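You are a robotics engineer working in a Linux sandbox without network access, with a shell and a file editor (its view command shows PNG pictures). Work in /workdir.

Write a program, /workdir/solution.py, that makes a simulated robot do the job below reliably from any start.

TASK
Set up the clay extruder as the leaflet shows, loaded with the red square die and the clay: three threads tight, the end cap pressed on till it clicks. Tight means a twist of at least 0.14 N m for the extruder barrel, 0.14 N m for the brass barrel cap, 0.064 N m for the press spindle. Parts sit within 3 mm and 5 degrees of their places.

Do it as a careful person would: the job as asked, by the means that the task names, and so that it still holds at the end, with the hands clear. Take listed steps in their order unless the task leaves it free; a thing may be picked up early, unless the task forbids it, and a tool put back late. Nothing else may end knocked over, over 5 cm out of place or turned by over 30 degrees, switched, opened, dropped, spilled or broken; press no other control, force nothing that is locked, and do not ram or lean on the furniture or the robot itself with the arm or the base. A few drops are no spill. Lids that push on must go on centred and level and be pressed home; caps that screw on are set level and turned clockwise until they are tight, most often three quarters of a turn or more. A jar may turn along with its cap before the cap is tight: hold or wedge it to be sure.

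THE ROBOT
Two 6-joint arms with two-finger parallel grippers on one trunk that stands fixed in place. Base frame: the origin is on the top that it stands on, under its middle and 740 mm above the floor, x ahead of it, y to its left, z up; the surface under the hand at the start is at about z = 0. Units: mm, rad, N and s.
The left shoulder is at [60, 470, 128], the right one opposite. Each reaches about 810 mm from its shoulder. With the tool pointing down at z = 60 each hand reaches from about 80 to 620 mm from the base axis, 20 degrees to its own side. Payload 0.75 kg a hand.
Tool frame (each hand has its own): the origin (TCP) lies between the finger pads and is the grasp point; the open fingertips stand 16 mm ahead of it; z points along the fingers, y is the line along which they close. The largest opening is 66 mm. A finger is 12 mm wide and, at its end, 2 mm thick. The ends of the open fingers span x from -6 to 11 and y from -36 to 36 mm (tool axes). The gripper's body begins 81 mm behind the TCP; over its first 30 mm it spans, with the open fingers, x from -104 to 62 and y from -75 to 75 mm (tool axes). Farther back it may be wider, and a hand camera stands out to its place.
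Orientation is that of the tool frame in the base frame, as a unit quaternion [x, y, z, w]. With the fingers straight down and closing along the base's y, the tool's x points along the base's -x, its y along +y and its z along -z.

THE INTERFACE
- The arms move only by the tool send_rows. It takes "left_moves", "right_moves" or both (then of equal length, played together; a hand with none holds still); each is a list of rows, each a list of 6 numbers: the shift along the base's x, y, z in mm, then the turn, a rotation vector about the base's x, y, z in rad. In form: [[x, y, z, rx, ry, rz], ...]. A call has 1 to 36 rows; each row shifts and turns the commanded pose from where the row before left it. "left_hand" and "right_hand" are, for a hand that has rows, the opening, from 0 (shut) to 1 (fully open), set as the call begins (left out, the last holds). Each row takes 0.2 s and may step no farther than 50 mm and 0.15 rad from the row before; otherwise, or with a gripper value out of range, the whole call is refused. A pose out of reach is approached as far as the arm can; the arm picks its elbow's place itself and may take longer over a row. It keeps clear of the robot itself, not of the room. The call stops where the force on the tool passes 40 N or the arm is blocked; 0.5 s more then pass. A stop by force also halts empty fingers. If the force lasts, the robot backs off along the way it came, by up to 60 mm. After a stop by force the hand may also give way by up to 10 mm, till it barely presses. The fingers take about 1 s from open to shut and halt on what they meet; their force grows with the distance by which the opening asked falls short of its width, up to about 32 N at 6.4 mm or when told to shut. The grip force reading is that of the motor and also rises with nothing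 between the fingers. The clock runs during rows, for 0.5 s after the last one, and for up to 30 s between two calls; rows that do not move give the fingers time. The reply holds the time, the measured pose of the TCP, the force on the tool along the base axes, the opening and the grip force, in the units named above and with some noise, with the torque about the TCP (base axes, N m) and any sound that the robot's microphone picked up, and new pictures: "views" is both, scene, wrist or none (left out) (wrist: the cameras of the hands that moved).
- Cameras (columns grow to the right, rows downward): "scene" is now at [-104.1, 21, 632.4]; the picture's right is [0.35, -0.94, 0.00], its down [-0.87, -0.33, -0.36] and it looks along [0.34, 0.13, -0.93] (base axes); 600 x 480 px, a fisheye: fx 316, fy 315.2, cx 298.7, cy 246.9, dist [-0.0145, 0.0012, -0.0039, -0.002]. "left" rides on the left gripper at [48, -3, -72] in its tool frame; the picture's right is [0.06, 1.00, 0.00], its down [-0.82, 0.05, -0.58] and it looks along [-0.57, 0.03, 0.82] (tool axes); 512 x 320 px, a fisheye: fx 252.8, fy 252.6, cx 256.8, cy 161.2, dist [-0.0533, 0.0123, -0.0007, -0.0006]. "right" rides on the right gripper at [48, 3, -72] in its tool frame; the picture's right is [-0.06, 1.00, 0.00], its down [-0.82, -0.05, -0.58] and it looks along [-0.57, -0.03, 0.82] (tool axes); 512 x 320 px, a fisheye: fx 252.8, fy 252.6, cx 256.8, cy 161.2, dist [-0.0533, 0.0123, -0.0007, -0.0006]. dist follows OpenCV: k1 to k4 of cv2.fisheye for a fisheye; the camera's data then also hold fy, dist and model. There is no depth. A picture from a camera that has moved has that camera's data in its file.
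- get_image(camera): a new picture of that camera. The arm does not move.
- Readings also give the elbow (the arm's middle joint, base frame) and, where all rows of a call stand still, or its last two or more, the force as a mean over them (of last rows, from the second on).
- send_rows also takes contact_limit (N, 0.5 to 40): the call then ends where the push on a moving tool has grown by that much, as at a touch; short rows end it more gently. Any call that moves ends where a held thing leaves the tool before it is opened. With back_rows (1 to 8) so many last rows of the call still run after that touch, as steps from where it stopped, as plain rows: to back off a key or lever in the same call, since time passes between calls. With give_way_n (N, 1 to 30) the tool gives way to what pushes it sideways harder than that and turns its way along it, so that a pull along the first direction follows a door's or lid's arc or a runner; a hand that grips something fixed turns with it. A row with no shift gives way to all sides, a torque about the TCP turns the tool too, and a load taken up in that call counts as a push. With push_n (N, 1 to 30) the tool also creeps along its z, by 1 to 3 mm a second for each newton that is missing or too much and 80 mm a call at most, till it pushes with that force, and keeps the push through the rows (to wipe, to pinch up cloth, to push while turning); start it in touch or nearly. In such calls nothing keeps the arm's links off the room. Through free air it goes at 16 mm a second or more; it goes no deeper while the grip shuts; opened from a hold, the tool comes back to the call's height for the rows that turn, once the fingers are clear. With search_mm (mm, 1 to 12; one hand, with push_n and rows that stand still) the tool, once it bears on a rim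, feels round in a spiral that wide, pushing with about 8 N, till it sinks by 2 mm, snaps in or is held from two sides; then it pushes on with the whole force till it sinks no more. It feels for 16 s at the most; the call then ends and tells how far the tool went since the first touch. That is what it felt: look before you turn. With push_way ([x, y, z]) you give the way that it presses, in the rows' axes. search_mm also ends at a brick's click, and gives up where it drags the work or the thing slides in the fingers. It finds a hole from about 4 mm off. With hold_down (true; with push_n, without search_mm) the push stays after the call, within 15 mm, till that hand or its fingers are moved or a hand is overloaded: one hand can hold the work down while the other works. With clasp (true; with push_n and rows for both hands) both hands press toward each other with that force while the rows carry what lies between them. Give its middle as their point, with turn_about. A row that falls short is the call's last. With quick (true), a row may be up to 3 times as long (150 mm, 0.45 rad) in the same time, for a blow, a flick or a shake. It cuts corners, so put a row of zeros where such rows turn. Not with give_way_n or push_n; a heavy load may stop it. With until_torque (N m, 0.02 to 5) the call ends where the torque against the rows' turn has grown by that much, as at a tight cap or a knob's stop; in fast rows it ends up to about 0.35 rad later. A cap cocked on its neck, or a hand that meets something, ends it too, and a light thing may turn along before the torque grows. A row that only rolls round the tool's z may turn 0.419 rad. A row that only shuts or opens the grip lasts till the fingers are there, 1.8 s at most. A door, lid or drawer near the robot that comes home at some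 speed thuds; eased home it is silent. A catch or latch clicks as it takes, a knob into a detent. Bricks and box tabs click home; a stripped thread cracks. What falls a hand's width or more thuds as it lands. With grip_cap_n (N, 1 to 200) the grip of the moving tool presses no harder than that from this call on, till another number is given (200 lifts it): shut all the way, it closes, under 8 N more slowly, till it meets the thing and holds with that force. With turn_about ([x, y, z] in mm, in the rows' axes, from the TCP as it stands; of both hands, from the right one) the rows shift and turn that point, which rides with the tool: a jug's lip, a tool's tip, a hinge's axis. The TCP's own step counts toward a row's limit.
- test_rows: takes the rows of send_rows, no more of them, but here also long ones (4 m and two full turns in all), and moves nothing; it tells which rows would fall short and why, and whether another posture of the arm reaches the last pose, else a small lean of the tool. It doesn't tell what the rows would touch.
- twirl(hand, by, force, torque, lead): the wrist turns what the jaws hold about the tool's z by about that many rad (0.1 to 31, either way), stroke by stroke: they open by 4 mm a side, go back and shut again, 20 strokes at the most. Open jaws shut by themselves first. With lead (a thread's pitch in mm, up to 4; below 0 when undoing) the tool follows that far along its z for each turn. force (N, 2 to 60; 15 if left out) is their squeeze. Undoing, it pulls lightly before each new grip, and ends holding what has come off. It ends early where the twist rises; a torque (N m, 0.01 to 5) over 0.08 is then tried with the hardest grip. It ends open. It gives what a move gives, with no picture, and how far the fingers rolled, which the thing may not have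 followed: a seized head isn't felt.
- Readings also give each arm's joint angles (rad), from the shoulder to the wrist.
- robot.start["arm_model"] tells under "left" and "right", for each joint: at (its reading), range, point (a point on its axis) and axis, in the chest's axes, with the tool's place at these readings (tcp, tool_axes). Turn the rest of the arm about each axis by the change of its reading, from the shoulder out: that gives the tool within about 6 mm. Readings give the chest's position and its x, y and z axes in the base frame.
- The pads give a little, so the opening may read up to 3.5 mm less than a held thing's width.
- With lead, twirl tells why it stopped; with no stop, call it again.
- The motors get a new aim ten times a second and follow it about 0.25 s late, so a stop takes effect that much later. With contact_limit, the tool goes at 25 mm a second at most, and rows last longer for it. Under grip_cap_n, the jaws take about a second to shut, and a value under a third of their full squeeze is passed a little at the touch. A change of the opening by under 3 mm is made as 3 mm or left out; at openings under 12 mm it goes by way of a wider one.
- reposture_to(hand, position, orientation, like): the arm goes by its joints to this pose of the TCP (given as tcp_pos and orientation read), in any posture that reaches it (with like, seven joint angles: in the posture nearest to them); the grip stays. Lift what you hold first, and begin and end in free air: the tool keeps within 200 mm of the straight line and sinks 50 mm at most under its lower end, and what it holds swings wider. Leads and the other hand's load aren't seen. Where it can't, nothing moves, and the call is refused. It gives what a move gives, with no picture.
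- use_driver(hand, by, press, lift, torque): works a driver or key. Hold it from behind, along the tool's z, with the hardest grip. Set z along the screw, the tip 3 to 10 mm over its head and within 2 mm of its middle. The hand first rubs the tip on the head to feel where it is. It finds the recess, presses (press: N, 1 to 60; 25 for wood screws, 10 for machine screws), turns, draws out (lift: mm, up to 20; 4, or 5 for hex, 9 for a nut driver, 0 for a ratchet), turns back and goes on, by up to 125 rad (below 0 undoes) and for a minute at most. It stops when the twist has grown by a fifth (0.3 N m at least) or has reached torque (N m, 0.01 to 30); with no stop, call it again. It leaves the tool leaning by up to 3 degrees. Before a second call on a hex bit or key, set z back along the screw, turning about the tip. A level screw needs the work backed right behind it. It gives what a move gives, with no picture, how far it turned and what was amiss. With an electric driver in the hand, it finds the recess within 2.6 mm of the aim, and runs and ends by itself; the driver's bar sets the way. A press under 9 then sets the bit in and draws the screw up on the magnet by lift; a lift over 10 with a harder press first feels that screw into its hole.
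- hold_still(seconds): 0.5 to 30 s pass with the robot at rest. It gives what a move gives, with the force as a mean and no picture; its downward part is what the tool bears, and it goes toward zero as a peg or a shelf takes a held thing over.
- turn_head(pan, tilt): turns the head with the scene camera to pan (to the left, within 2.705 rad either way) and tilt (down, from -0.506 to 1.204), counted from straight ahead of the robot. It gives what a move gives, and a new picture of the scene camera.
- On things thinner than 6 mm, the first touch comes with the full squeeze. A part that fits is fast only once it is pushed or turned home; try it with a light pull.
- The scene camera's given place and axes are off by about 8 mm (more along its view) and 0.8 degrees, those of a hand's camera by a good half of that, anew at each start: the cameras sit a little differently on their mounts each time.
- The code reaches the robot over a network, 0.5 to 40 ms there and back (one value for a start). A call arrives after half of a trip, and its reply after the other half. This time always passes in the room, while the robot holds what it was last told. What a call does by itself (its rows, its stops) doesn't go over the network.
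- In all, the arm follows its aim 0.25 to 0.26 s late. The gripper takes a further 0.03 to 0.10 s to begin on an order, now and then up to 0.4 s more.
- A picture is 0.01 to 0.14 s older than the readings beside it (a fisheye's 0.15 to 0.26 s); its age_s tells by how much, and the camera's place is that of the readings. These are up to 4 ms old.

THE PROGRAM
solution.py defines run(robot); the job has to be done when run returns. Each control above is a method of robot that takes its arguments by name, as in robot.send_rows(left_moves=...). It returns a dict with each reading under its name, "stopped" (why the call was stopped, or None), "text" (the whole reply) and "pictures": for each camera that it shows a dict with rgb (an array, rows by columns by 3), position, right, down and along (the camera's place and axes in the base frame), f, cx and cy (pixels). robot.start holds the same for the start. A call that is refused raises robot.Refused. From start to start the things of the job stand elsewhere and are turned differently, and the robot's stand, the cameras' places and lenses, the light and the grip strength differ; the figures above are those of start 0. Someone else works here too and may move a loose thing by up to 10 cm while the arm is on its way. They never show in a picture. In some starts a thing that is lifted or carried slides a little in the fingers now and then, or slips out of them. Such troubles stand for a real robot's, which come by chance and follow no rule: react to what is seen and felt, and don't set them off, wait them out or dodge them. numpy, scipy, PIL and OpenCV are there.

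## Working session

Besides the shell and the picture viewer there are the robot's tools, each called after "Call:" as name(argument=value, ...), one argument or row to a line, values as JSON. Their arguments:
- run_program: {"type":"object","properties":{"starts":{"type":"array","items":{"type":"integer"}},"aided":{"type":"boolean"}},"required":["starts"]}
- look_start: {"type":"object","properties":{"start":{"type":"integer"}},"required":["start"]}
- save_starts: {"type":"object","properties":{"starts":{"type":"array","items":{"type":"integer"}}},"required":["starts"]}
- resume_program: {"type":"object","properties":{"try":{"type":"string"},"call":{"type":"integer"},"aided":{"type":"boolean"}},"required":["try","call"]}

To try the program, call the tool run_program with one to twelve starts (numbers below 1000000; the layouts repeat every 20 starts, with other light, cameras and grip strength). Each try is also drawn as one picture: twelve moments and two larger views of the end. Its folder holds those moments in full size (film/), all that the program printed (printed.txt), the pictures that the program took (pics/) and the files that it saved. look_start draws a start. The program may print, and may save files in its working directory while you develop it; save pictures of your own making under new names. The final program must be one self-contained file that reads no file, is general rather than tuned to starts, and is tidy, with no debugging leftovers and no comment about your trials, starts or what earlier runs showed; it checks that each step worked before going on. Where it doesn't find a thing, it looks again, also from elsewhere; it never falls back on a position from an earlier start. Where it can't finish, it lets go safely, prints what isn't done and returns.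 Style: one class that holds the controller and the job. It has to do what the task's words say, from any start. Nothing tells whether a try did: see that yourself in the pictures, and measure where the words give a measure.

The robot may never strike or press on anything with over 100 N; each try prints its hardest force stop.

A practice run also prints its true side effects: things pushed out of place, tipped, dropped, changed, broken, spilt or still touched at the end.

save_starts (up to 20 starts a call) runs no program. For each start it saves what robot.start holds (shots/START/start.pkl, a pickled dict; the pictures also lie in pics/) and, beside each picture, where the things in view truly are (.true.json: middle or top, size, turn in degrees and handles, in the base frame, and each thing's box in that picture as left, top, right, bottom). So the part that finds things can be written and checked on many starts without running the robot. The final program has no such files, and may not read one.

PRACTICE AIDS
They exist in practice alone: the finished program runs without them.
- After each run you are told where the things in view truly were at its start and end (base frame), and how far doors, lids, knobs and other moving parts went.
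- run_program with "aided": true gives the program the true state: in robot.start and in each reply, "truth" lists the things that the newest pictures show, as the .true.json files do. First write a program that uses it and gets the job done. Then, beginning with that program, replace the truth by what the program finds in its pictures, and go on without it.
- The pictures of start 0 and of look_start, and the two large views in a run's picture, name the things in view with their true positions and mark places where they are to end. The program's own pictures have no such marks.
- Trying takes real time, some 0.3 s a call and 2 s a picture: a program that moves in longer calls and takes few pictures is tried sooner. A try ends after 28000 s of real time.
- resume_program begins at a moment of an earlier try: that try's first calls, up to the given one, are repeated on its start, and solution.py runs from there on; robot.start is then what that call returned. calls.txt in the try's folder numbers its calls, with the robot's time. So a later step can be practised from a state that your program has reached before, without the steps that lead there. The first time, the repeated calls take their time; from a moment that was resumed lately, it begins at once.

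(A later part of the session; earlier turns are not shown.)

```bash
cd /workdir/work; cat src/70_handling.py src/90_job.py
```

```text
    # -------- choosing grasps

    def pick_costs(self, arm, name, tools, opening):
        """What it costs to come down to each tool pose and to lift the part from there."""
        joints = np.array([self.postures(arm, raised(tools, share * (headroom(name) + 15))) for share in (0, 0.5, 1)])
        costs = awkwardness(joints).max(0)
        for posture in arm.shunned:
            costs += 12 * np.exp(-(norm(joints[0] - posture, axis=1) / 0.25) ** 2)
        fine = np.isfinite(costs)
        if fine.any():
            obstacles = self.obstacles(arm, (name,))
            gaps = np.min([self.clearance(arm, some[fine], opening, obstacles) for some in joints], 0)
            costs[fine] += np.where(gaps > 1, 0.04 * np.maximum(12 - gaps, 0) ** 2, np.inf)
        return costs

    def seat_yaws(self, name):
        """The turns that a part may have on the extruder."""
        if name == 'wheel' and 'spindle' in self.fitted:
            return yaw_of(self.fitted['spindle']) + TURN / 12 + np.arange(6) * TURN / 6
        return np.linspace(0, TURN, {'tray': 2, 'die': 4}.get(name, 72), endpoint=False)

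    def nearest_yaw(self, name, yaw):
        return yaw + min(wrap(self.seat_yaws(name) - yaw), key=abs)

    def seat_costs(self, arm, name, grasp, yaws):
        """What it costs to fit a part that is held so, for each turn of the part."""
        joints = np.array([self.postures(arm, self.stand @ where(name, yaws) @ grasp) for where in (resting, entering)])
        costs = awkwardness(joints).max(0)
        fine = np.isfinite(costs)
        if fine.any():
            obstacles = self.obstacles(arm, (name,) if name == 'tray' else (name, 'stand'))
            gaps = np.min([self.clearance(arm, some[fine], STEPS[name].width + 10, obstacles) for some in joints], 0)
            costs[fine] += np.where(gaps > 2, 0.02 * np.maximum(12 - gaps, 0) ** 2, np.inf)
        return costs

    def fitting_costs(self, arm, name, tilt, azimuths):
        """What it costs to fit a part that is gripped from each azimuth; a thread needs room to turn."""
        costs = self.seat_costs(arm, name, grasp_of(STEPS[name], 0, tilt), np.linspace(0, TURN, 72, endpoint=False))
        turned = np.round((azimuths[:, None] + self.seat_yaws(name)) / TURN * 72).astype(int) % 72
        return costs[turned].min(1) + (25 / max(np.isfinite(costs).sum() - 8, 0.01) if STEPS[name].pitch else 0)

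    def spots(self, arm, name, lean):
        """Poses (spots by turns) at which a part can be set aside, clear of everything, and what they cost."""
        turns = pose(turn=about(2, ASIDE_TURNS)) @ tipped(name, lean)
        size = breadth(name) + KINDS[name].height / 2 * np.sin(lean)
        if name in BYSTANDERS:
            return self.first_places[name] @ turns[None], 20 * abs(wrap(ASIDE_TURNS))
        if name == 'spindle' and not lean:
            return raised(self.places['block'] @ turns[None], SPINDLE_IN_BLOCK), 0
        points = lattice(np.arange(120, 460, 20), span(400, 20), [0])
        extruder = [tube(85, 0, 250)] + TRAY_LANE * ('tray' not in self.fitted)
        spare = room(self.obstacles(arm, (name,)) + [(extruder, self.stand)], points + 4 * UP) - size
        crowding = 0.002 * np.maximum(55 - spare, 0) ** 2 + 100 * (spare < 12)
        order, chosen = crowding + abs(points[:, 1]) / 150, []
        for _ in range(16):
            chosen.append(order.argmin())
            order[norm(points - points[chosen[-1]], axis=1) < 45] = np.inf
        return pose(points[chosen])[:, None] @ turns, crowding[chosen, None]

    def aside_costs(self, arm, name, spots, grasp, width):
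        """What it costs to set a part that is held so at each of the poses that spots gives."""
        places, crowding = spots
        costs = self.pick_costs(arm, name, places.reshape(-1, 4, 4) @ grasp, min(width + 14, FULL_OPENING))
        return costs.reshape(len(places), -1) + crowding

    def standing_grasps(self, arm, name, to_fit):
        """Grasps of a standing part and what they cost, if asked with the cost of fitting it."""
        azimuths = np.linspace(0, TURN, STEPS[name].ways or 24, endpoint=False)
        costs = np.repeat(tilt_cost(np.array(TILTS)), len(azimuths))
        if to_fit:
            costs += np.concatenate([self.fitting_costs(arm, name, tilt, azimuths) for tilt in TILTS])
        return np.concatenate([grasp_of(STEPS[name], azimuths, tilt) for tilt in TILTS]), costs

    def righting_grasps(self, arm, name, tip, lean):
        """Grasps of a fallen part from either end, and what it costs to turn it back to a lean with each."""
        fall, spots, lying = FALLS[name], self.spots(arm, name, lean), tipped(name, tip)
        azimuths, tilts = lattice((0, np.pi), RIGHTING_TILTS).T
        grasps = inv(lying) @ pose(apply(lying, fall.height * UP), pointing(azimuths, tilts)) @ pose(-PINCH - 2.5 * UP)
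        later = [self.aside_costs(arm, name, spots, grasp, fall.width).min()
                 + (np.pi - tip_of(tipped(name, lean) @ grasp)) ** 2 for grasp in grasps]
        return grasps, tilts ** 2 + later

    def plans(self, name, arms, places, to_fit=True):
        """Yields the best way to pick a part at each of some poses that are all tipped alike.

        If it has fallen, the plan tells at what lean it is to be let go again.
        """
        if upright(places[0]):
            lean, width, over = None, STEPS[name].width, headroom(name)
            options = [self.standing_grasps(arm, name, to_fit) for arm in arms]
        else:
            tip = min(FALLS[name].leans, key=lambda some: abs(some - tip_of(places[0])))
            lean, width, over = FALLS[name].leans[tip] if to_fit else tip, FALLS[name].width, 45
            options = [self.righting_grasps(arm, name, tip, lean) for arm in arms]
        for where in places:
            best = Record(cost=100.0, arm=None, lean=lean, width=width, over=over)
            for arm, (grasps, later) in zip(arms, options):
                grasps, later = grasps[later < best.cost], later[later < best.cost]
                later = later + 0.05 * abs(self.postures(arm, where @ grasps) - self.posture(arm))[:, 5]
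                for spare, extra in ((18, 0), (9, 0.6)):
                    opening = min(width + spare, FULL_OPENING)
                    costs = self.pick_costs(arm, name, where @ grasps, opening) + later + extra
                    if (costs < best.cost).any():
                        best.arm, best.grasp = arm, grasps[costs.argmin()]
                        best.cost, best.opening = costs.min(), opening
            yield best

    def plan(self, name, arms, to_fit=True):
        return next(self.plans(name, arms, [self.places[name]], to_fit))

    def handiest(self, name, where):
        """A round part that stands on its head may be taken to have any turn: the one at which it is best gripped."""
        places = where @ pose(turn=about(2, ASIDE_TURNS[:12]))
        return places[np.argmin([plan.cost for plan in self.plans(name, self.arms, places)])]

    def choose(self, name, arms, to_fit):
        """The best plan that the robot's own body allows."""
        for _ in range(20):
            plan = self.plan(name, arms, to_fit)
            if plan.arm is None:
                break
            arm, tool = plan.arm, self.places[name] @ plan.grasp
            above, plan.posture = self.postures(arm, np.array([raised(tool, plan.over + 15), raised(tool, -2)]))
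            self.park(self.other(arm))
            if not self.falls_short(arm, [*self.leg(arm, self.posture(arm), above, 80), plan.posture]):
                return plan
            arm.shunned.append(plan.posture)
        if name in self.upset and len(arms) > 1:
            self.forget(name)
        raise RuntimeError(f'the {name} cannot be gripped where it stands')

    # -------- picking and carrying

    def hover(self, arm, tool, highest, lowest):
        """Goes over a tool pose, as high between two heights as the arm reaches."""
        stops = self.postures(arm, np.array([raised(tool, height) for height in np.linspace(highest, lowest, 6)]))
        gaps = self.clearance(arm, stops, self.opening(arm), self.obstacles(arm), self.load(arm))
        fine = within_range(stops) & (gaps > min(gaps[-1], 10) - 1)
        self.travel(arm, stops[fine.argmax() if fine.any() else -1])

    def examine(self, arm, name, doubt):
        """Measures by the hand's camera where a part is."""
        view, mounted = self.hand_view(arm), self.mounted(name)
        subject = 'block' if name == 'spindle' and self.spindle_in_block else name
        self.sight_stand(view)
        doubt = on_extruder(name) if mounted else on_table(subject, self.places[subject], doubt)
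        if not self.measure(view, subject, doubt):
            self.forget(subject)
            raise RuntimeError(f'the {name} is not where it was')
        if not mounted:
            self.put(subject, self.places[subject])
        if subject != name and not self.measure(view, name, IN_BLOCK):
            self.spindle_in_block = False
            self.forget(name)
            raise RuntimeError('the spindle is not in its block')

    def close_on(self, arm, name, width):
        self.set_fingers(arm, 0, grip_cap_n=STEPS[name].force)
        if not -5 < self.opening(arm) - width < 3:
            raise RuntimeError(f'the fingers did not close on the {name}')

    def take(self, name, to_fit):
        """Grips a part, choosing the grasp anew as the part is measured ever better. Gives the arm."""
        plan = self.choose(name, self.arms, to_fit)
        arm = plan.arm
        try:
            for height, doubt in ((55 if plan.lean is None else 5, 8), (0, 3)):
                self.set_fingers(arm, FULL_OPENING if height else plan.opening)
                self.hover(arm, self.places[name] @ plan.grasp, plan.over + height, plan.over)
                self.examine(arm, name, doubt)
                plan = self.choose(name, [arm], to_fit)
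            tool = self.places[name] @ plan.grasp
            self.set_fingers(arm, plan.opening)
            if norm(row_between(tool, self.tool(arm))[3:]) > 0.15:
                self.hover(arm, tool, plan.over, plan.over)
            self.settle(arm, raised(tool, plan.over), tolerance=1.2)
            self.glide(arm, self.line(arm, raised(tool, 1.5), 6))
            self.settle(arm, tool, tolerance=1.2 if plan.lean is None else 2)
            self.close_on(arm, name, plan.width)
        except RuntimeError:
            arm.shunned.append(plan.posture)
            raise
        uncentred = untwist(inv(self.tool(arm)) @ tool) * (1, 0, 1, 0, 1, 1)
        arm.held, arm.grip, arm.lean = name, twist(uncentred) @ inv(plan.grasp), plan.lean
        del self.places[name]
        self.upset -= {name} if plan.lean is None else set()
        self.spindle_in_block &= name != 'spindle'
        return arm

    def pick(self, name, to_fit):
        arm = self.take(name, to_fit)
        self.rise(arm, 45 if name == 'spindle' else 25, 6)
        return arm

    def check_grip(self, arm):
        """Measures how the part lies in the fingers. Gives the picture, with the part masked.

        A part can slide the way it falls and pivot between the pads. Its apparent size tells little, so the fit
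        may also shift it along the line of sight, and that shift is dropped.
        """
        view, thing = self.hand_view(arm), KINDS[arm.held]
        fall, sight, middle = -self.tool(arm)[2, :3], PINCH - arm.mount[:3, 3], pose(PINCH)
        blockers = [(self.stack(), inv(view.camera(arm.state)) @ self.stand)]

        def held(state):
            return pose(state[6] * fall) @ middle @ twist(state) @ inv(middle) @ arm.grip

        def place(state):
            return inv(arm.mount) @ pose(state[7] * sight) @ held(state)

        def guess(doubt, reaches):
            return fit(view, thing.solids, place, np.zeros(8), np.diag(doubt) ** 2, reaches, blockers)

        same = guess([0.2, 0.5, 0.2, 0.006, 0.006, 0.015, 0.2, 0.015], (3, 2, 2))
        slid = guess([0.3, 0.6, 0.3, 0.02, 0.13, 0.04, 4, 0.015], (6, 4, 3, 2, 2))
        result = slid if slid.merit > same.merit + 0.04 else same
        if result.found < 0.5:
            knocked = guess([3, 1, 3, 0.03, 0.25, 0.06, 4, 0.015], (6, 4, 3, 2, 2))
            result = knocked if knocked.merit > result.merit + 0.1 else result
        if result.found < 0.35:
            raise RuntimeError(f'the {arm.held} is not seen in the fingers')
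        arm.grip = held(result.state)
        view.mask |= grown(silhouette(view, place(result.state), thing.solids), 3)
        return view

    def carry(self, arm, goal):
        """Carries the held part to a pose in the stand's axes, correcting by the hand's camera on the way down."""
        goal = self.stand @ goal
        self.hover(arm, goal @ inv(arm.grip), 30, 0)
        self.sight_stand(self.check_grip(arm))
        self.glide(arm, self.line(arm, raised(goal, 1.5) @ inv(arm.grip), 6))
        for _ in range(2):
            self.sight_stand(self.check_grip(arm))
            self.settle(arm, goal @ inv(arm.grip), arm.grip[:3, 3], 1.5)

    def bring(self, arm):
        """Carries the held part to where its fitting begins. Gives its turn there, or None if the hand can't fit it."""
        name = arm.held
        self.check_grip(arm)
        yaws = self.seat_yaws(name)
        costs = self.seat_costs(arm, name, inv(arm.grip), yaws)
        if STEPS[name].pitch:
            strokes = self.strokes(arm, name, resting(name) @ inv(arm.grip), yaws)
            costs += 2 * abs(strokes - 0.75 * strokes.max())
        if not np.isfinite(costs.min()):
            return None
        self.carry(arm, entering(name, yaws[costs.argmin()]))
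        return yaws[costs.argmin()]

    def let_go(self, arm, where):
        """Opens the fingers on a part that has been set at a pose in the stand's axes, and lifts the hand off it."""
        name = arm.held
        self.relax(arm)
        self.set_fingers(arm, max(self.opening(arm), STEPS[name].width) + 14)
        arm.held, self.places[name] = None, self.stand @ where
        self.rise(arm, headroom(name) + 15)

    def free_spot(self, arm):
        """Where to set the held part aside: well clear of everything, and so that a hand can go on with it."""
        name, spots = arm.held, self.spots(arm, arm.held, arm.lean or 0)
        alike_turns = len(ASIDE_TURNS) if upright(settled(name, spots[0][0, 0])) else 3
        costs = self.aside_costs(arm, name, spots, inv(arm.grip), self.opening(arm)).reshape(-1, alike_turns)
        fine = costs.min(1) < 100
        if not fine.any():
            raise RuntimeError(f'there is no free place for the {name}')
        places = spots[0].reshape(-1, alike_turns, 4, 4)[fine, costs[fine].argmin(1)]
        plans = self.plans(name, self.arms, [settled(name, place) for place in places])
        return places[np.argmin(costs[fine].min(1) + [min(plan.cost, 20) for plan in plans])]

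    def set_aside(self, arm):
        """Sets the held part on a free spot of the table, or the spindle back into its block."""
        name, goal = arm.held, inv(self.stand) @ self.free_spot(arm)
        rims = [BLOCK.high] * (name == 'spindle' and not arm.lean)
        self.carry(arm, raised(goal, rims[0] - goal[2, 3] + 10 if rims else 10))
        if rims:
            if not self.measure(self.check_grip(arm), 'block', on_table('block', self.places['block'], 4)):
                raise RuntimeError('the block is not where it was')
            goal[:2, 3] = (inv(self.stand) @ self.places['block'])[:2, 3]
        if not self.lower(arm, goal, rims) and self.held_at(arm)[2, 3] > goal[2, 3] + 12:
            raise RuntimeError(f'the {name} does not go down')
        self.spindle_in_block |= bool(rims)
        self.let_go(arm, goal if rims else settled(name, goal))
    # -------- the job

    def free_hand(self, arm, keep):
        """After a setback: leaves a part that is in, opens an empty hand, and keeps a held part or sets it aside."""
        name = arm.held
        self.relax(arm)
        if name is not None:
            at, seat = self.held_at(arm), resting(name)
            if name in self.wound or (self.is_down(arm, seat) and not STEPS[name].pitch):
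                return self.let_go(arm, standing(*seat[:2, 3], at[2, 3], yaw_of(at)))
            if self.opening(arm) > STEPS[name].width - 6:
                self.withdraw(arm)
                return None if keep else self.set_aside(arm)
            self.upset.add(name)
            self.dropped = True
            self.spindle_in_block |= name == 'spindle'
        arm.held = None
        self.set_fingers(arm, self.opening(arm) + 10)

    def withdraw(self, arm):
        """Takes a held part back out of the extruder."""
        at, entry = self.held_at(arm), entering(arm.held)
        if norm(at[:2, 3]) < 100 and at[2, 3] < entry[2, 3] + 5 * (arm.held == 'tray'):
            self.glide(arm, self.line(arm, self.stand @ pose((entry - at)[:3, 3]) @ at @ inv(arm.grip), 4))

    def take_stock(self, keep):
        """Frees the hands and finds out how everything stands."""
        for arm in self.arms:
            self.free_hand(arm, keep)
        if any(arm.held for arm in self.arms):
            return
        for arm in self.arms:
            self.park(arm)
        self.survey()
        for arm in self.arms:
            if not arm.calibrated:
                self.calibrate(arm)
        self.search()
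        for name in [name for name in ORDER if self.mounted(name)]:
            self.inspect(self.nearest_arm(), name)

    def nearest_arm(self):
        return min(self.arms, key=lambda arm: norm(arm.shoulder - self.stand[:3, 3]))

    def in_the_way(self, name):
        """A part to set aside first: one in the tray's lane, or this one if no hand can fit it from where it is."""
        if name == 'tray':
            for other in ORDER:
                if other in self.places and other not in ('tray', 'spindle'):
                    if room([(TRAY_LANE, self.stand)], self.places[other][:3, 3] + UP) < breadth(other):
                        return other
        limit = 100 if name == 'spindle' or name in self.moved or not upright(self.places[name]) else 5
        return name if self.plan(name, self.arms).cost >= limit else None

    def deliver(self, arm):
        """Fits the held part, or sets it aside if the hand cannot fit it as it holds it."""
        yaw = self.bring(arm) if arm.lean is None else None
        if yaw is None:
            self.set_aside(arm)
        else:
            self.install(arm, yaw)

    def advance(self, name):
        """Does what comes next for a part."""
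        arm = next((arm for arm in self.arms if arm.held == name), None)
        if arm is not None:
            self.deliver(arm)
        elif name not in self.places:
            self.places[name] = self.stand @ resting(name, self.seat_yaws(name)[0])
            self.inspect(self.nearest_arm(), name)
        elif self.mounted(name):
            arm = self.take(name, False)
            self.install(arm, self.nearest_yaw(name, yaw_of(self.held_at(arm))))
        else:
            if name in self.upset and name in self.loose() and name in FALLS:
                self.identify(name)
            other = self.in_the_way(name)
            arm = self.pick(other or name, not other)
            if other:
                self.set_aside(arm)
                self.moved.add(other)
            else:
                self.deliver(arm)

    def fit_part(self, name):
        """Tells whether the part got fitted. After each setback stock is taken anew."""
        for attempt in range(14):
            try:
                if not self.informed:
                    self.take_stock(keep=attempt % 3 != 2 and name in [arm.held for arm in self.arms])
                    self.informed = True
                if name not in self.fitted:
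                    self.advance(name)
            except self.setbacks as setback:
                self.setback(setback)
                self.informed = False
            if name in self.fitted:
                return True
        return False

    def tidy(self):
        """Puts back the other dies if a falling part has pushed them away."""
        self.take_stock(keep=False)
        for name in BYSTANDERS:
            if name in self.places and 35 < norm((self.places[name] - self.first_places[name])[:2, 3]) < 250:
                self.set_aside(self.pick(name, False))

    def persist(self, action):
        for _ in range(3):
            try:
                return action()
            except self.setbacks as setback:
                self.setback(setback)

    def setback(self, setback):
        print(f'Setback: {setback}.')

    def run(self):
        done = all(self.fit_part(name) for name in ORDER)
        if self.dropped:
            self.persist(self.tidy)
        for arm in self.arms:
            self.persist(lambda: self.free_hand(arm, keep=False))
            self.persist(lambda: self.park(arm))
        print('The extruder is set up.' if done else
              'Not done: ' + ', '.join(name for name in ORDER if name not in self.fitted) + '.')


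def run(robot):
    ExtruderJob(robot).run()
```

```bash
cd /workdir/work; ./sd 039 160 161 164 2>/dev/null | head -90
```

```text
== 160
 55 DROP tray at 312 173 61 
 65 UPSET tray 313 169 9 0 -46 truth 319 176 9 -136 0 
 65 the tray cannot be gripped where it stands
 83 UPSET tray 312 169 9 0 -46 truth 319 176 9 -136 0 
 93 UPSET tray None truth 319 176 9 -136 0 
 179 UPSET tray 311 174 9 0 -46 truth 319 176 9 -136 0 
 237 the tray is not seen on the extruder
== 161
 55 DROP tray at 185 17 53 
 65 UPSET tray 166 15 9 0 -14 truth 158 14 9 77 0 
 82 left hand : the held thing left the tool
 90 UPSET tray 148 17 9 0 -11 truth 144 16 9 81 0 
 151 DROP die at 318 -80 102 
 161 UPSET die 318 -100 9 0 0 truth 311 -96 13 -71 17 
 166 EXAM die 308 -86 18 90 47 truth 311 -96 13 -71 17 
 170 the die is not where it was
 177 UPSET die 314 -98 18 90 -49 truth 311 -96 13 -71 17 
 181 EXAM die 311 -94 17 90 -51 truth 311 -96 13 -71 17 
 192 UPSET die 317 -100 9 0 0 truth 311 -96 13 -71 17 
 196 EXAM die 308 -88 18 90 32 truth 311 -96 13 -71 17 
 207 UPSET die 317 -99 9 0 0 truth 311 -96 13 -71 17 
 211 EXAM die 317 -91 18 90 51 truth 311 -96 13 -71 17 
 226 EXAM die 309 -88 17 90 34 truth 311 -96 13 -71 17 
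 245 EXAM die 319 -109 18 90 111 truth 311 -96 13 -71 17 
 266 EXAM die 310 -86 18 90 46 truth 311 -96 13 -71 17 
 282 EXAM die 308 -88 18 90 33 truth 311 -96 13 -71 17 
 301 EXAM die 312 -93 17 90 -69 truth 311 -96 13 -71 17 
 320 EXAM die 319 -109 17 90 110 truth 311 -96 13 -71 17 
 337 the die is not seen in the fingers
 374 UPSET die 113 -221 18 90 -29 truth 115 -225 9 77 0 
== 164
 54 DROP cap at 142 -7 33 
 64 UPSET cap 142 -6 18 0 0 truth 142 2 18 95 0 
 103 DROP tray at 271 151 57 
 113 UPSET tray 269 151 9 0 -60 truth 268 162 9 30 0 
 121 the tray cannot be gripped where it stands
 203 DROP die at 363 83 79 
 213 UPSET die 361 88 9 0 0 truth 357 97 9 -69 0 
 216 EXAM die 359 88 9 0 2 truth 357 97 9 -69 0 
 277 DROP barrel at 85 71 50 
 287 UPSET barrel 122 18 25 93 -51 truth 122 26 26 -138 93 
 289 EXAM barrel 123 17 26 93 -51 truth 122 26 26 -138 93 
 319 EXAM barrel 114 -170 44 0 0 truth 114 -162 44 150 0 
 412 DROP clay at 440 225 51 
 422 UPSET clay 433 230 25 0 0 truth 431 239 25 51 0 
 425 EXAM clay 433 230 25 0 0 truth 431 239 25 51 0 
 478 DROP piston at 333 -9 188 
 488 UPSET piston 490 127 16 0 0 truth 486 137 16 54 0 
 491 EXAM piston 488 127 16 0 0 truth 486 137 16 54 0 
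 621 DROP spindle at 269 -93 214 
 631 UPSET spindle 233 -153 50 0 -22 truth 252 -142 41 2 81 
 635 the spindle is not in its block
 646 UPSET spindle None truth 252 -142 41 2 81 
 660 the spindle is not where it seemed to be
 703 EXAM spindle 264 -133 10 84 -130 truth 252 -142 41 2 81 
 703 the spindle cannot be gripped where it stands
 835 the spindle is not seen on the extruder
 869 UPSET spindle -10 -58 10 84 43 truth 252 -142 41 2 81 
 896 EXAM spindle 269 -128 10 84 -128 truth 252 -142 41 2 81 
 967 UPSET spindle 513 157 10 84 -90 truth 252 -142 41 2 81 
```

```bash
cd /workdir/work; cat src/50_motion.py src/80_fitting.py
```

```text
# ---------------------------------------------------------------- the controller and the job

class ExtruderJob:
    """Controller and job. A step that goes wrong raises RuntimeError and is tried afresh."""

    def __init__(self, robot):
        self.robot = robot
        self.reply = robot.start
        self.setbacks = (RuntimeError, ValueError, LookupError, robot.Refused)
        self.arms = [self.new_arm('left', 1), self.new_arm('right', -1)]
        self.head = Record(state=np.zeros(6), cov=np.diag([5, 5, 9, 0.01, 0.01, 0.01]) ** 2)
        self.stand = None
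        self.leaflet = None
        self.places = {}
        self.first_places = {}
        self.overviews = []
        self.fitted = {}
        self.wound = {}
        self.fastened = set()
        self.moved = set()
        self.upset = set()
        self.refuted = []
        self.spindle_in_block = True
        self.dropped = False
        self.informed = False

    def new_arm(self, name, side):
        """An arm's state holds its joints' offsets, its shoulder's shift and a small local error of the tool."""
        shoulder = np.add(self.reply['chest position'], self.reply['arm_model'][name]['point'][1])
        doubt = np.r_[0.025, 0.02, 0.02, 0.05, 0.05, 0.05, 12, 12, 1, LOCAL_ERROR]
        arm = Record(name=name, side=side, shoulder=shoulder, mount=nominal_mount(side), calibrated=False,
                     state=np.zeros(15), cov=np.diag(doubt ** 2), way=np.zeros(6), bias=np.zeros(6),
                     home=pose((300, 400 * side, 240), pointing(-0.3 * side, 0)),
                     anchored=False, held=None, grip=None, lean=None, shunned=[])
        arm.seen_from = self.posture(arm)
        arm.command = self.aim(arm, arm.seen_from)
        return arm

    # -------- where the arm is

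    def other(self, arm):
        return self.arms[arm is self.arms[0]]

    def posture(self, arm):
        turn = Rotation.from_quat(self.reply[arm.name + '_orientation']).as_matrix()
        return inverse(arm.shoulder, pose(self.reply[arm.name + '_tcp_pos'], turn))

    def opening(self, arm):
        return self.reply[arm.name + '_opening']

    def tool(self, arm, joints=None, state=None):
        """The tool's true pose for postures as they are read."""
        joints = self.posture(arm) if joints is None else joints
        state = arm.state if state is None else state
        return forward(arm.shoulder + state[6:9], joints + state[:6])[0] @ twist(state[9:])

    def postures(self, arm, tools):
        """The postures, as they are read, for true poses of the tool."""
        return inverse(arm.shoulder + arm.state[6:9], tools @ inv(twist(arm.state[9:]))) - arm.state[:6]

    def balls(self, arm, joints, opening, load=None, girth=38):
        """Middles (postures by balls by 3) and radii of balls that fill the arm and the balls of its load."""
        joints = np.atleast_2d(joints)
        tools, elbows = forward(arm.shoulder + arm.state[6:9], joints + arm.state[:6])
        hand = np.vstack([both_fingers(FINGER_BALLS, opening), HAND_BALLS] + ([] if load is None else [load]))
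        wrists = tools[:, :3, 3] - HAND * tools[:, :3, 2]
        links = np.hstack([np.linspace(arm.shoulder, elbows, 8, axis=1)[:, 2:], np.linspace(elbows, wrists, 8, axis=1)])
        middles = hand[:, :3] @ tools[:, :3, :3].swapaxes(1, 2) + tools[:, None, :3, 3]
        return np.hstack([middles, links]), np.r_[hand[:, 3], np.full(links.shape[1], girth)]

    # -------- what is in the way

    def stack(self):
        """The solids of the stand and of the parts on its axis."""
        return STAND + [solid for name, seat in self.fitted.items() if name != 'tray'
                        for solid in lifted(KINDS[name].solids, seat[2, 3], yaw_of(seat))]

    def mounted(self, name):
        """Tells whether a part that is not yet fitted already sits on the extruder."""
        return name in self.places and self.places[name][2, 3] > 7 and upright(self.places[name])

    def things(self, skip=()):
        """Solids and pose of the extruder and of all that stands on the table."""
        found = [(KINDS[name].solids, where) for name, where in self.places.items() if name not in skip]
        if 'tray' in self.fitted:
            found.append((TRAY, self.stand @ self.fitted['tray']))
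        if self.stand is not None and 'stand' not in skip:
            found.append((self.stack(), self.stand))
        return found

    def body(self):
        """The arms' feet and the head's post."""
        feet = [([tube(104, 0, 66)], standing(*arm.shoulder[:2])) for arm in self.arms]
        return feet + [([tube(40, 0, 88)], pose()), ([tube(20, 0, 560)], pose((6, 0, 90), about(1, -0.36)))]

    def obstacles(self, arm, skip=()):
        """The things, the robot's body, the other arm as it is parked, the leaflet and the walls."""
        other = self.other(arm)
        found = self.things(skip) + self.body() + [
            (ROUND_HAND, pose(other.home[:3, 3])), ([tube(100, 0, 120)], standing(*other.shoulder[:2]))]
        if self.stand is not None:
            found += [([LEAFLET_SHEET], self.leaflet @ LEAFLET_FACE), ([box(0, 96, -210, 210, 0, 150)], self.leaflet),
                      (BEYOND_WORK_AREA, self.stand)]
        return found

    def clearance(self, arm, joints, opening, obstacles, load=None, girth=38):
        """For each posture the least gap between the arm and the obstacles or, but for its fingertips, the table."""
        middles, radii = self.balls(arm, joints, opening, load, girth)
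        return (np.minimum(room(obstacles, middles), np.where(radii > 9, middles[..., 2], np.inf)) - radii).min(1)

    def load(self, arm):
        """Balls in tool axes that outline the held part."""
        if arm.held is None:
            return None
        points = outline(KINDS[arm.held].solids, UP, 16)[0]
        return np.c_[apply(arm.grip, points), np.zeros(len(points))]

    # -------- moving

    @staticmethod
    def aim(arm, joints, extra=0.0):
        """The command at which the arm comes to rest in a posture."""
        return forward(arm.shoulder, joints + lead(joints, arm.way) + arm.bias + extra)[0]

    def send(self, arm, rows, **options):
        """Sends rows and keeps track of the commanded pose. Gives the reason of a stop."""
        rows = [[float(value) for value in row] for row in rows]
        self.reply = self.robot.send_rows(**{arm.name + '_moves': rows}, **options)
        if arm.held == 'end cap' and any(sound in str(self.reply.get('heard')) for sound in ('snap', 'click')):
            self.fastened.add(arm.held)
        for step in map(twist, rows):
            arm.command = pose(step[:3, 3] + arm.command[:3, 3], step[:3, :3] @ arm.command[:3, :3])
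        stopped = self.reply['stopped'] or next((key for key in self.reply if 'out of reach' in key), None)
        if stopped:
            arm.way, arm.bias, arm.anchored = np.zeros(6), np.zeros(6), False
            arm.command = self.aim(arm, self.posture(arm))
        return stopped

    def follow(self, arm, path, ease=1, push=0.0, **options):
        """Moves through the postures. The command leads each joint by its sag and its friction.

        With push the soft joints are wound up on the way, till the tool presses down with that force.
        """
        last, before, rows = self.posture(arm), arm.command, []
        rates = self.tool(arm)[:3, :3] @ slopes(lambda some: self.tool(arm, some), last)[:3]
        wound = -push * rates[2] / 1000 / STIFFNESS
        for joints in path:
            moving = abs(joints - last) > 0.0007
            arm.way, last = np.where(moving, np.sign(joints - last), arm.way), np.where(moving, joints, last)
            after = self.aim(arm, last, wound)
            step = row_between(before, after)
            count = ease + int(max(norm(step[:3]) / 48, norm(step[3:]) / 0.145))
            rows += [step / count] * count
            before = after
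        rows.append(STILL)
        for first in range(0, len(rows), 36):
            stopped = self.send(arm, rows[first:first + 36], **options)
            if stopped:
                return stopped
        return None

    def falls_short(self, arm, path):
        """Asks the robot whether its own body or its reach would keep the arm off a path."""
        commands = [arm.command] + [self.aim(arm, joints) for joints in path]
        rows = [row_between(before, after).tolist() for before, after in zip(commands, commands[1:])]
        return any('fall short' in key for key in self.robot.test_rows(**{arm.name + '_moves': rows}))

    def lag(self, arm):
        """How far each joint trails its command beyond what sag and friction explain."""
        joints = self.posture(arm)
        return inverse(arm.shoulder, arm.command) - joints - lead(joints, arm.way) - arm.bias

    def glide(self, arm, path, ease=1):
        """Follows a path that is meant to be free, and learns what is left of the joints' lag."""
        stopped = self.follow(arm, path, ease)
        if stopped:
            raise RuntimeError(f'the {arm.name} arm was stopped: {stopped}')
        if arm.anchored:
            arm.bias = arm.bias + self.lag(arm)
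            arm.bias /= max(1, abs(arm.bias).max() / 0.06)
        else:
            arm.command = self.aim(arm, self.posture(arm))

    def relax(self, arm):
        """Takes the push off the hand where it is."""
        arm.way = np.zeros(6)
        self.follow(arm, [self.posture(arm)], ease=2)

    def line(self, arm, goal, pace):
        """The postures of a straight way to the goal in steps of so many mm."""
        start = self.tool(arm)
        way = untwist(inv(start) @ goal)
        count = 1 + int(max(norm(way[:3]) / pace, norm(way[3:]) / 0.1))
        path = self.postures(arm, np.array([start @ twist(way * (i + 1) / count) for i in range(count)]))
        if not within_range(path, -0.1).all():
            raise RuntimeError(f'the {arm.name} arm cannot reach along its way')
        return path

    def rise(self, arm, height, pace=8):
        """Lifts the hand straight up, as far of the height as it reaches."""
        tools = pose(np.outer(np.linspace(0, height, 1 + int(np.ceil(height / pace)))[1:], UP)) @ self.tool(arm)
        path = self.postures(arm, tools)
        self.glide(arm, path[np.cumprod(within_range(path, -0.03)) > 0])

    def settle(self, arm, goal, point=PINCH, tolerance=0.8):
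        """Brings a point of the tool over its place at the goal.

        The last millimetres are left to the wrist, which hops there, since its joints stick at small steps.
        """
        for _ in range(7):
            joints = self.posture(arm)
            now = self.tool(arm, joints) @ pose(point)
            miss, lean = apply(goal, point) - now[:3, 3], untwist(goal @ inv(now))[3:]
            if norm(miss[:2]) > 3 or abs(miss[2]) > 2.5 or norm(lean) > 0.025:
                step = self.postures(arm, goal) - joints
                self.glide(arm, [joints + step * (abs(step) > 0.002)], ease=3)
            elif norm(miss[:2]) > tolerance:
                rates = now[:2, :3] @ slopes(lambda some: self.tool(arm, some) @ pose(point), joints)[:3, 3:5]
                trimmed = joints + np.r_[0, 0, 0, np.linalg.solve(rates, miss[:2]), 0]
                self.glide(arm, [trimmed + WRIST_HOP, trimmed + WRIST_HOP, trimmed])
            else:
                break

    def leg(self, arm, start, end, pace):
        """Postures from start to end, by the joints, about so many mm apart."""
        rough = self.tool(arm, np.linspace(start, end, 6))
        length = norm(np.diff(rough[:, :3, 3], axis=0), axis=1).sum()
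        turn = abs(end - start)[[0, 3, 5]].sum()
        return np.linspace(start, end, 2 + int(max(length, 200 * turn) / pace))[1:]

    def travel(self, arm, goal):
        """Goes to a posture by the shortest way that keeps the hand well clear of everything, and the links clear."""
        start, load, opening = self.posture(arm), self.load(arm), self.opening(arm)
        obstacles = self.obstacles(arm) + [(TABLE, pose()), (ROUND_HAND, pose(self.tool(self.other(arm))[:3, 3]))]
        ends = self.tool(arm, np.array([start, goal]))
        end_gaps = self.clearance(arm, [start, goal], opening, obstacles, load, 22)

        def shortfall(first, last):
            path = self.leg(arm, first, last, 20)
            apart = norm(self.tool(arm, path)[:, None, :3, 3] - ends[:, :3, 3], axis=2)
            wanted = np.minimum(30, (end_gaps - 3 + 0.25 * apart).min(1))
            return max(0, (wanted - self.clearance(arm, path, opening, obstacles, load, 22)).max())

        def detours(joints, tool):
            inward = np.r_[arm.shoulder[:2] - tool[:2, 3], 0]
            moves = lattice((0, 35, 80, 130, 190, 250), (0, 70, 140, 220, -90))[1:] @ [UP, inward / norm(inward)]
            vias = self.postures(arm, pose(moves) @ tool)
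            return [(joints, 0)] + [(via, shortfall(joints, via)) for via in vias[within_range(vias)]]

        def length(way):
            return norm(np.diff(self.tool(arm, np.array(way))[:, :3, 3], axis=0), axis=1).sum()

        best, least = [start, goal], shortfall(start, goal)
        if least > 0:
            outward, homeward = detours(start, ends[0]), detours(goal, ends[1])
            options = [([start, first, last, goal], max(a, b)) for first, a in outward for last, b in homeward]
            for way, short in sorted(options, key=lambda option: length(option[0])):
                if short < least:
                    short = max(short, shortfall(way[1], way[2]))
                    if short < least:
                        best, least = way, short
        if least > 15:
            raise RuntimeError(f'the {arm.name} arm has no free way')
        arm.bias = np.zeros(6)
        self.glide(arm, np.vstack([self.leg(arm, a, b, 28) for a, b in zip(best, best[1:])]))

    def park(self, arm):
        goal = self.postures(arm, arm.home)
        if abs(goal - self.posture(arm)).max() > 0.15:
            self.travel(arm, goal)
        if not arm.anchored:
            arm.command, arm.anchored = forward(arm.shoulder, goal)[0], True
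            self.reply = self.robot.reposture_to(
                hand=arm.name, position=arm.command[:3, 3].tolist(), like=list(self.reply[arm.name + '_joint angles']),
                orientation=Rotation.from_matrix(arm.command[:3, :3]).as_quat().tolist())

    def set_fingers(self, arm, opening, **options):
        options[arm.name + '_hand'] = float(np.clip(opening / FULL_OPENING, 0, 1))
        self.send(arm, [STILL], **options)

    # -------- fitting

    def held_at(self, arm):
        """The held part's pose in the stand's axes."""
        return inv(self.stand) @ self.tool(arm) @ arm.grip

    def holding_at(self, arm, places, yaws):
        """The postures that give the held part these places and turns in the stand's axes."""
        return self.postures(arm, self.stand @ pose(places, about(2, yaws)) @ inv(arm.grip))

    def descend(self, arm, goal, first, last, rub=False):
        """Tells the soft arm to take the held part from one height to another over a pose in the stand's axes.

        What stops the part is pressed gently by that, and with rub the hand then goes round in a small circle.
        """
        places = np.outer(np.r_[first, np.linspace(first, last, 2 + int(abs(first - last) / 1.5))], UP)
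        if rub:
            places = np.vstack([places, np.c_[ngon(10, 2.5), np.full(10, last)], last * UP])
        self.follow(arm, self.postures(arm, self.stand @ pose(places - goal[2, 3] * UP) @ goal @ inv(arm.grip)))
        return self.held_at(arm)[2, 3]

    def pass_rim(self, arm, goal, rim, turns):
        """Feels for the way past an edge, a little aside or turned if need be. Gives the pose that fits, or None."""
        for trial, offset in enumerate(PECKS):
            tried = pose(offset) @ goal @ standing(yaw=turns[trial // 2 % len(turns)])
            if self.descend(arm, tried, rim + 2.5, rim - 4, trial > 0) < max(rim - 2, goal[2, 3] + 1.3):
                return tried
        return None

    def lower(self, arm, goal, rims):
        """Sets the held part down at a pose in the stand's axes, past the edges at these heights.

        Tells whether it got there. A thread may stay on its edge, since it drops in as it is turned.
        """
        rest = goal[2, 3]
        if rims:
            over = self.stand @ raised(goal, rims[0] + 2.5 - rest) @ inv(arm.grip)
            self.glide(arm, self.line(arm, over, 2))
            self.settle(arm, over, arm.grip[:3, 3])
        for rim in [rim for rim in rims if rim > rest + 1.5]:
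            passed = self.pass_rim(arm, goal, rim, (0,) if rim == rims[0] else (0, 0.3, -0.3, 0))
            if passed is None and rim > rest + 4:
                return False
            goal = goal if passed is None else pose(goal[:3, 3], passed[:3, :3])
        for rub in (False, True):
            if self.descend(arm, goal, self.held_at(arm)[2, 3], rest - 4, rub) < rest + 3:
                break
        if rims and rims[0] < rest + 10:
            self.check_grip(arm)
        return self.is_down(arm, goal)

    def is_down(self, arm, goal):
        """Tells whether the held part is at a pose in the stand's axes, so that it may be let go."""
        at, play = self.held_at(arm), 2 if arm.held == 'spindle' else 8
        level = at[:3, 2] @ goal[:3, 2] > np.cos(0.15)
        return level and norm((at - goal)[:2, 3]) < play and at[2, 3] < goal[2, 3] + 3.3

    def slide(self, arm, yaw):
        """Slides the held tray into the stand's tunnel as far as the back wall. Tells whether it got there."""
        start, seat = self.held_at(arm)[0, 3], resting('tray')[:3, 3]
        if start < seat[0] - 30:
            front = (inv(self.held_at(arm)) @ pose(self.held_at(arm)[:3, 3] + (65, 0, 0)))[:3, 3]
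            mouth = self.stand @ standing(seat[0] - 64, 0, seat[2] + 4, yaw) @ inv(arm.grip)
            self.glide(arm, self.line(arm, mouth, 4))
            self.settle(arm, mouth, apply(arm.grip, front))
            start = self.held_at(arm)[0, 3]
        for end in (max(start, seat[0] - 46), seat[0] + 2.5):
            places = np.linspace((start, 0, seat[2] + 4), (end, 0, seat[2] + 3), 2 + int((end - start) / 3))
            self.follow(arm, self.holding_at(arm, places, yaw))
            start = self.held_at(arm)[0, 3]
            if start < end - 7:
                return False
        self.follow(arm, self.holding_at(arm, np.linspace(places[-1], seat + (2, 0, -3), 4), yaw))
        return True

    def strokes(self, arm, name, tool, yaws):
        """How far clockwise a hand can follow a part from each turn; tool is its pose at the turn 0."""
        turns = np.linspace(TURN, 0, 72, endpoint=False)
        joints = self.postures(arm, self.stand @ pose(turn=about(2, turns)) @ tool)
        fine = within_range(joints, 0.1)
        fine[fine] = self.clearance(arm, joints[fine], STEPS[name].width + 14, self.obstacles(arm, ('stand',))) > 10
        firsts = np.round(-np.asarray(yaws) / TURN * 72).astype(int)
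        return np.maximum(np.cumprod(fine[(firsts[:, None] + np.arange(72)) % 72], 1).sum(1) - 1, 0) * TURN / 72

    def regrip(self, arm, height):
        """Opens the fingers, swings back round the part and grips it anew. Gives its turn and the next stroke."""
        name, step = arm.held, STEPS[arm.held]
        self.relax(arm)
        self.set_fingers(arm, step.width + 14)
        yaws, holds = self.seat_yaws(name), [grasp_of(step, 0, tilt) for tilt in TILTS]
        strokes = np.array([self.strokes(arm, name, raised(hold, height), yaws) for hold in holds])
        best = np.argmax(strokes.max(1) - 0.7 * tilt_cost(np.array(TILTS)))
        yaw, stroke, arm.grip = yaws[strokes[best].argmax()], strokes[best].max(), inv(holds[best])
        back = self.holding_at(arm, height * UP, yaw - np.linspace(stroke, 0, 2 + int(stroke / 0.17)))
        back = back[abs(back - self.posture(arm)).sum(1).argmin():]
        self.glide(arm, np.vstack([self.line(arm, self.tool(arm, back[0]), 6), back]))
        self.settle(arm, self.tool(arm, back[-1]), tolerance=1.2)
        self.close_on(arm, name, step.width)
        return yaw, stroke

    def screw(self, arm, yaw):
        """Turns the held part clockwise, stroke by stroke, until it is tight.

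        Where the thread's end is due or a twist has been felt, it goes in small steps, till the twist has
        grown well beyond what is needed.
        """
        name, step, small = arm.held, STEPS[arm.held], 0.08
        length = (step.rest - step.seat) / step.pitch * TURN
        stroke = self.strokes(arm, name, resting(name) @ inv(arm.grip), [yaw])[0]
        turned, wary_till, felt = self.wound.get(name, 0.0), 0.0, [FREE_TWIST] * 3

        def height(angle):
            return step.rest - step.pitch * np.minimum(angle, length) / TURN

        while turned < length + 1.5 * TURN:
            self.wound[name] = min(turned, length - 1.2)
            if stroke < small / 2:
                yaw, stroke = self.regrip(arm, height(turned))
            wary = turned < wary_till or turned > length - 1.2
            reach = min(stroke, small if wary else min(length - turned - 1.1, 1.5))
            turns = np.linspace(0, reach, 2 + int(reach / 0.085))[1:]
            path = self.holding_at(arm, np.outer(height(turned + turns) - 4 * (turned < 1), UP), yaw - turns)
            if self.follow(arm, path, **({} if wary else {'until_torque': 0.2})):
                turned += max(wrap(yaw - yaw_of(self.held_at(arm))), small)
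                stroke, wary_till = 0.0, turned + 0.6
                continue
            yaw, stroke, turned = yaw - reach, stroke - reach, turned + reach
            felt.append(self.reply[arm.name + '_wrist_torque'][2])
            excess = np.array(felt[-5:]) - np.percentile(felt, 40) - step.twist_needed
            self.trace(arm, name, turned, felt, excess)
            if wary and (excess[-1] > 0.17 or (excess > 0.06).sum() >= 3):
                return
        raise RuntimeError(f'the {name} does not get tight')

    def press(self, arm):
        """Presses the held end cap down, harder and harder, till its click is heard."""
        posture = self.posture(arm)
        for force in (10, 14, 18, 23, 28):
            self.follow(arm, [posture], ease=4, push=force)
            if arm.held in self.fastened:
                return
        raise RuntimeError('the end cap does not click')

    def inspect(self, arm, name):
        """Looks at how a part sits on the extruder, from elsewhere too if need be, and notes it as fitted if it is."""
        points = outline(KINDS[name].solids, UP, 6)[0]
        points = apply(self.places[name], points[points[:, 2] > KINDS[name].height - 2.5])
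        looks = (self.look_round(some, points, (130, 170, 220, 280), 3) for some in (arm, self.other(arm)))
        for view in chain.from_iterable(looks):
            self.sight_stand(view)
            if self.measure(view, name, on_extruder(name)):
                break
        else:
            self.forget(name)
            raise RuntimeError(f'the {name} is not seen on the extruder')
        seen = inv(self.stand) @ self.places[name]
        yaw = self.nearest_yaw(name, yaw_of(seen))
        seat = standing(*resting(name)[:2, 3], STEPS[name].seat, yaw)
        off = untwist(inv(seat) @ seen)
        self.trace2(arm, name, off)
        askew = name in ('tray', 'die') and (abs(off) > (1.8, 1.8, 3.2, 0.06, 0.06, 0.05)).any()
        if not askew and (name in self.fastened or name not in FASTENED):
            self.fitted[name] = seen if name == 'tray' else seat @ standing(yaw=off[5])
            del self.places[name]

    def install(self, arm, yaw):
        """Fits the held part, which is at its entry or already on the extruder, lets go and looks at it."""
        name, step = arm.held, STEPS[arm.held]
        if name not in self.wound:
            if not (self.slide(arm, yaw) if name == 'tray' else self.lower(arm, resting(name, yaw), step.rims)):
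                raise RuntimeError(f'the {name} does not go in')
        if step.pitch:
            self.screw(arm, yaw)
            self.fastened.add(name)
        if name == 'end cap':
            self.press(arm)
        self.let_go(arm, standing(*resting(name)[:2, 3], step.seat, yaw_of(self.held_at(arm))))
        self.inspect(arm, name)
```

```bash
cd /workdir/work; cat src/40_arm.py off.py; grep -n "" dev.py | sed -n 1,400p | wc -l
```

```text
# ---------------------------------------------------------------- the arms

UPPER_ARM, FOREARM, HAND = 306.0, 300.0, 200.0
LINK_TO_TOOL = about(1, TURN / 4)
DOWN = about(1, np.pi)
JOINT_RANGE = np.array([[-2.9, 0.2, -2.7, -1.3, 0.35, -2.9], [2.9, 2.2, -0.36, 1.3, 2.1, 2.9]])
FULL_OPENING = 66.0
PINCH = np.array([2.5, 0.0, 10.0])
STIFFNESS = np.array([43, 265, 227, 10.4, 37, 10.4])
STILL = [0.0] * 6
WRIST_HOP = np.array([0, 0, 0, 0.007, 0.007, 0])
LOCAL_ERROR = np.array([0.7, 0.7, 0.7, 0.005, 0.005, 0.005])

# Straight edges of a finger in tool axes, y from its inner face: start, end and number of points.
FINGER_EDGES = [((7.77, 0.40, 17.21), (0.89, 0.12, 16.38), 6), ((-1.40, 0.29, 13.87), (-25.03, 6.99, -53.56), 30),
                ((9.56, 1.18, 15.81), (16.96, 18.34, -22.02), 24), ((8.59, 4.27, -28.0), (11.18, 5.85, -42.09), 10),
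                ((12.45, 6.10, -44.36), (20.41, 7.02, -52.84), 8)]
FINGER_OUTLINE = np.array([(9.25, 0.46, 17.39), (-0.59, 0.06, 16.2), (-27.74, 7.76, -61.31), (-27.74, 60, -61.31),
                           (33, 60, -45), (30, 20, -45), (19.53, 24.3, -35.16)])

# Balls (x, y, z, radius) that fill a finger and the rest of the hand.
FINGER_BALLS = np.array([(0.5, 1.3, 15.5, 1.3), (4.5, 1.3, 15.5, 1.3), (8.3, 1.3, 15.8, 1.3), (0, 3, 8, 3),
                         (8, 3, 8, 3), (-2, 5.5, -3, 5), (8, 5.5, -3, 5), (-5, 10, -18, 8), (8, 10, -18, 8),
                         (-9, 15, -37, 11), (9, 15, -37, 11), (-14, 20, -60, 15), (12, 20, -60, 15)])
HAND_BALLS = np.array([(x, y, -103, 24) for x in (-12, 12) for y in (-55, -28, 0, 28, 55)]
                      + [(52, 0, -80, 18), (-50, 0, -115, 32), (-80, 0, -120, 34), (0, 0, -150, 45), (0, 0, -200, 45)])
ROUND_HAND = [tube(105, -20, 400)]


def forward(shoulder, joints):
    """The tool's pose and the elbow's place for one posture or many."""
    turn = about(2, joints[..., 0]) @ about(1, -joints[..., 1])
    elbow = shoulder + UPPER_ARM * turn[..., 0]
    turn = turn @ about(1, -joints[..., 2])
    wrist = elbow + FOREARM * turn[..., 0]
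    turn = turn @ about(0, joints[..., 3]) @ about(1, joints[..., 4]) @ about(0, joints[..., 5])
    return pose(wrist + HAND * turn[..., 0], turn @ LINK_TO_TOOL), elbow


def inverse(shoulder, tools):
    """The postures for tool poses; out of reach, the arm is given as stretched."""
    wrist = tools[..., :3, 3] - HAND * tools[..., :3, 2] - shoulder
    bend = np.arccos(np.clip(((wrist ** 2).sum(-1) - UPPER_ARM ** 2 - FOREARM ** 2) / (2 * UPPER_ARM * FOREARM), -1, 1))
    swing = np.arctan2(wrist[..., 1], wrist[..., 0])
    rise = (np.arctan2(wrist[..., 2], norm(wrist[..., :2], axis=-1))
            + np.arctan2(FOREARM * np.sin(bend), UPPER_ARM + FOREARM * np.cos(bend)))
    rest = about(1, rise - bend) @ about(2, -swing) @ tools[..., :3, :3] @ LINK_TO_TOOL.T
    return np.stack([swing, rise, -bend, np.arctan2(rest[..., 1, 0], -rest[..., 2, 0]),
                     np.arccos(np.clip(rest[..., 0, 0], -1, 1)), np.arctan2(rest[..., 0, 1], rest[..., 0, 2])], -1)


def within_range(joints, margin=0.0):
    return ((joints > JOINT_RANGE[0] + margin) & (joints < JOINT_RANGE[1] - margin)).all(-1)


def awkwardness(joints):
    """What a posture costs: a stretched elbow and a twisted wrist are avoided."""
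    cost = (4 * np.maximum(joints[..., 2] + 0.75, 0) + 0.5 * joints[..., 3] ** 2 + 0.12 * joints[..., 5] ** 2
            + np.maximum(abs(joints[..., 5]) - 2.3, 0))
    return np.where(within_range(joints, 0.04), cost, np.inf)


def lead(joints, way):
    """By how much the command has to lead each joint, for its sag and for its friction in the way that it moves."""
    upper, fore = np.cos(joints[1]), np.cos(joints[1] + joints[2])
    sag = np.array([0, 13.5 * upper + 6.5 * fore, 9.5 * fore, 0, 0, 0])
    return (sag + way * np.array([1.8, 9.5 * upper + 7 * fore, 5.0, 2.4, 1.6, 2.0])) / 1000


def pointing(azimuth, tilt):
    """The tool's turn with the camera behind it as seen along the azimuth and the fingers tilted ahead."""
    return about(2, azimuth) @ about(1, -np.asarray(tilt)) @ DOWN


def grasp_of(step, azimuth, tilt):
    """The tool's pose in a part's axes, for one azimuth or many."""
    height = step.tips + max(7.4 * np.cos(tilt) + 6.8 * np.sin(tilt), 6.2 * np.cos(tilt) - 3.1 * np.sin(tilt))
    return pose(turn=about(2, azimuth)) @ pose((-step.behind, 0, height), pointing(0, tilt)) @ pose(-PINCH)


def tilt_cost(tilt):
    """What a tilt of the tool costs; tilted back, its camera sees heights badly."""
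    return np.maximum(2.5 * tilt, -5 * tilt)


def both_fingers(points, opening):
    one = np.array(points, float)
    one[:, 1] += opening / 2
    other = one.copy()
    other[:, 1] *= -1
    return np.vstack([one, other])


def finger_edges(opening):
    points = np.vstack([np.linspace(*edge) for edge in FINGER_EDGES])
    ways = np.vstack([np.tile(np.subtract(end, start), (count, 1)) for start, end, count in FINGER_EDGES])
    return both_fingers(points, opening), both_fingers(ways / norm(ways, axis=1)[:, None], 0)


def finger_mask(view, mount, opening):
    image = np.zeros_like(view.mask)
    rim = np.vstack(np.linspace(FINGER_OUTLINE, np.roll(FINGER_OUTLINE, -1, 0), 8, axis=1))
    for finger in np.split(both_fingers(rim, opening), 2):
        cv2.fillPoly(image, [project(view, apply(inv(mount), finger)).round().astype(np.int32)], 1)
    return grown(image, 3)


def nominal_mount(side):
    """The hand camera's pose in tool axes as drawn; side is 1 on the left and -1 on the right."""
    along = np.array([-0.573, 0.035 * side, 0.819])
    right = np.array([0.06 * side, 0.998, 0.0])
    right -= along * (right @ along)
    turn = np.c_[right, np.cross(along, right), along]
    return pose((48, -3 * side, -71), turn / norm(turn, axis=0))


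import sys,pickle,json,time
from job import *
np.set_printoptions(precision=1,suppress=True,linewidth=220)
TN={'tray':'catch tray','block':'spindle block','cap':'brass barrel cap','wheel':'hand wheel','barrel':'extruder barrel','clay':'terracotta clay roll','die':'square die','spindle':'press spindle'}
TR=json.load(open('/workdir/work/truth.json'))
def make(s):
    st=pickle.load(open(f'/workdir/shots/{s}/start.pkl','rb'))
    j=ExtruderJob(Record(start=st)); T=TR[str(s)]
    c=T['round die']['centre']; j.stand=standing(c[0]+100,c[1]-200)
    for n in KINDS:
        t=T.get(TN.get(n,n))
        if t: j.places[n]=standing(t['centre'][0],t['centre'][1],6*(n=='spindle'),np.radians(t['yaw']+90*(n=='tray')))
    t=T.get('leaflet')
    if t: j.leaflet=standing(t['centre'][0],t['centre'][1],0,np.radians(t['yaw']+90))
    for a in j.arms:
        j.reply=dict(j.reply); P=pose((300,400*a.side,240),pointing(-.3*a.side,0))
        j.reply[a.name+'_tcp_pos']=P[:3,3]; j.reply[a.name+'_orientation']=Rotation.from_matrix(P[:3,:3]).as_quat()
    return j
def at(folder,label):
    j=make(int(folder.split('start')[1])%20); j.__dict__.update(pickle.load(open(f'/workdir/runs/{folder}/ck_{label}.pkl','rb'))[1]); return j
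158
```

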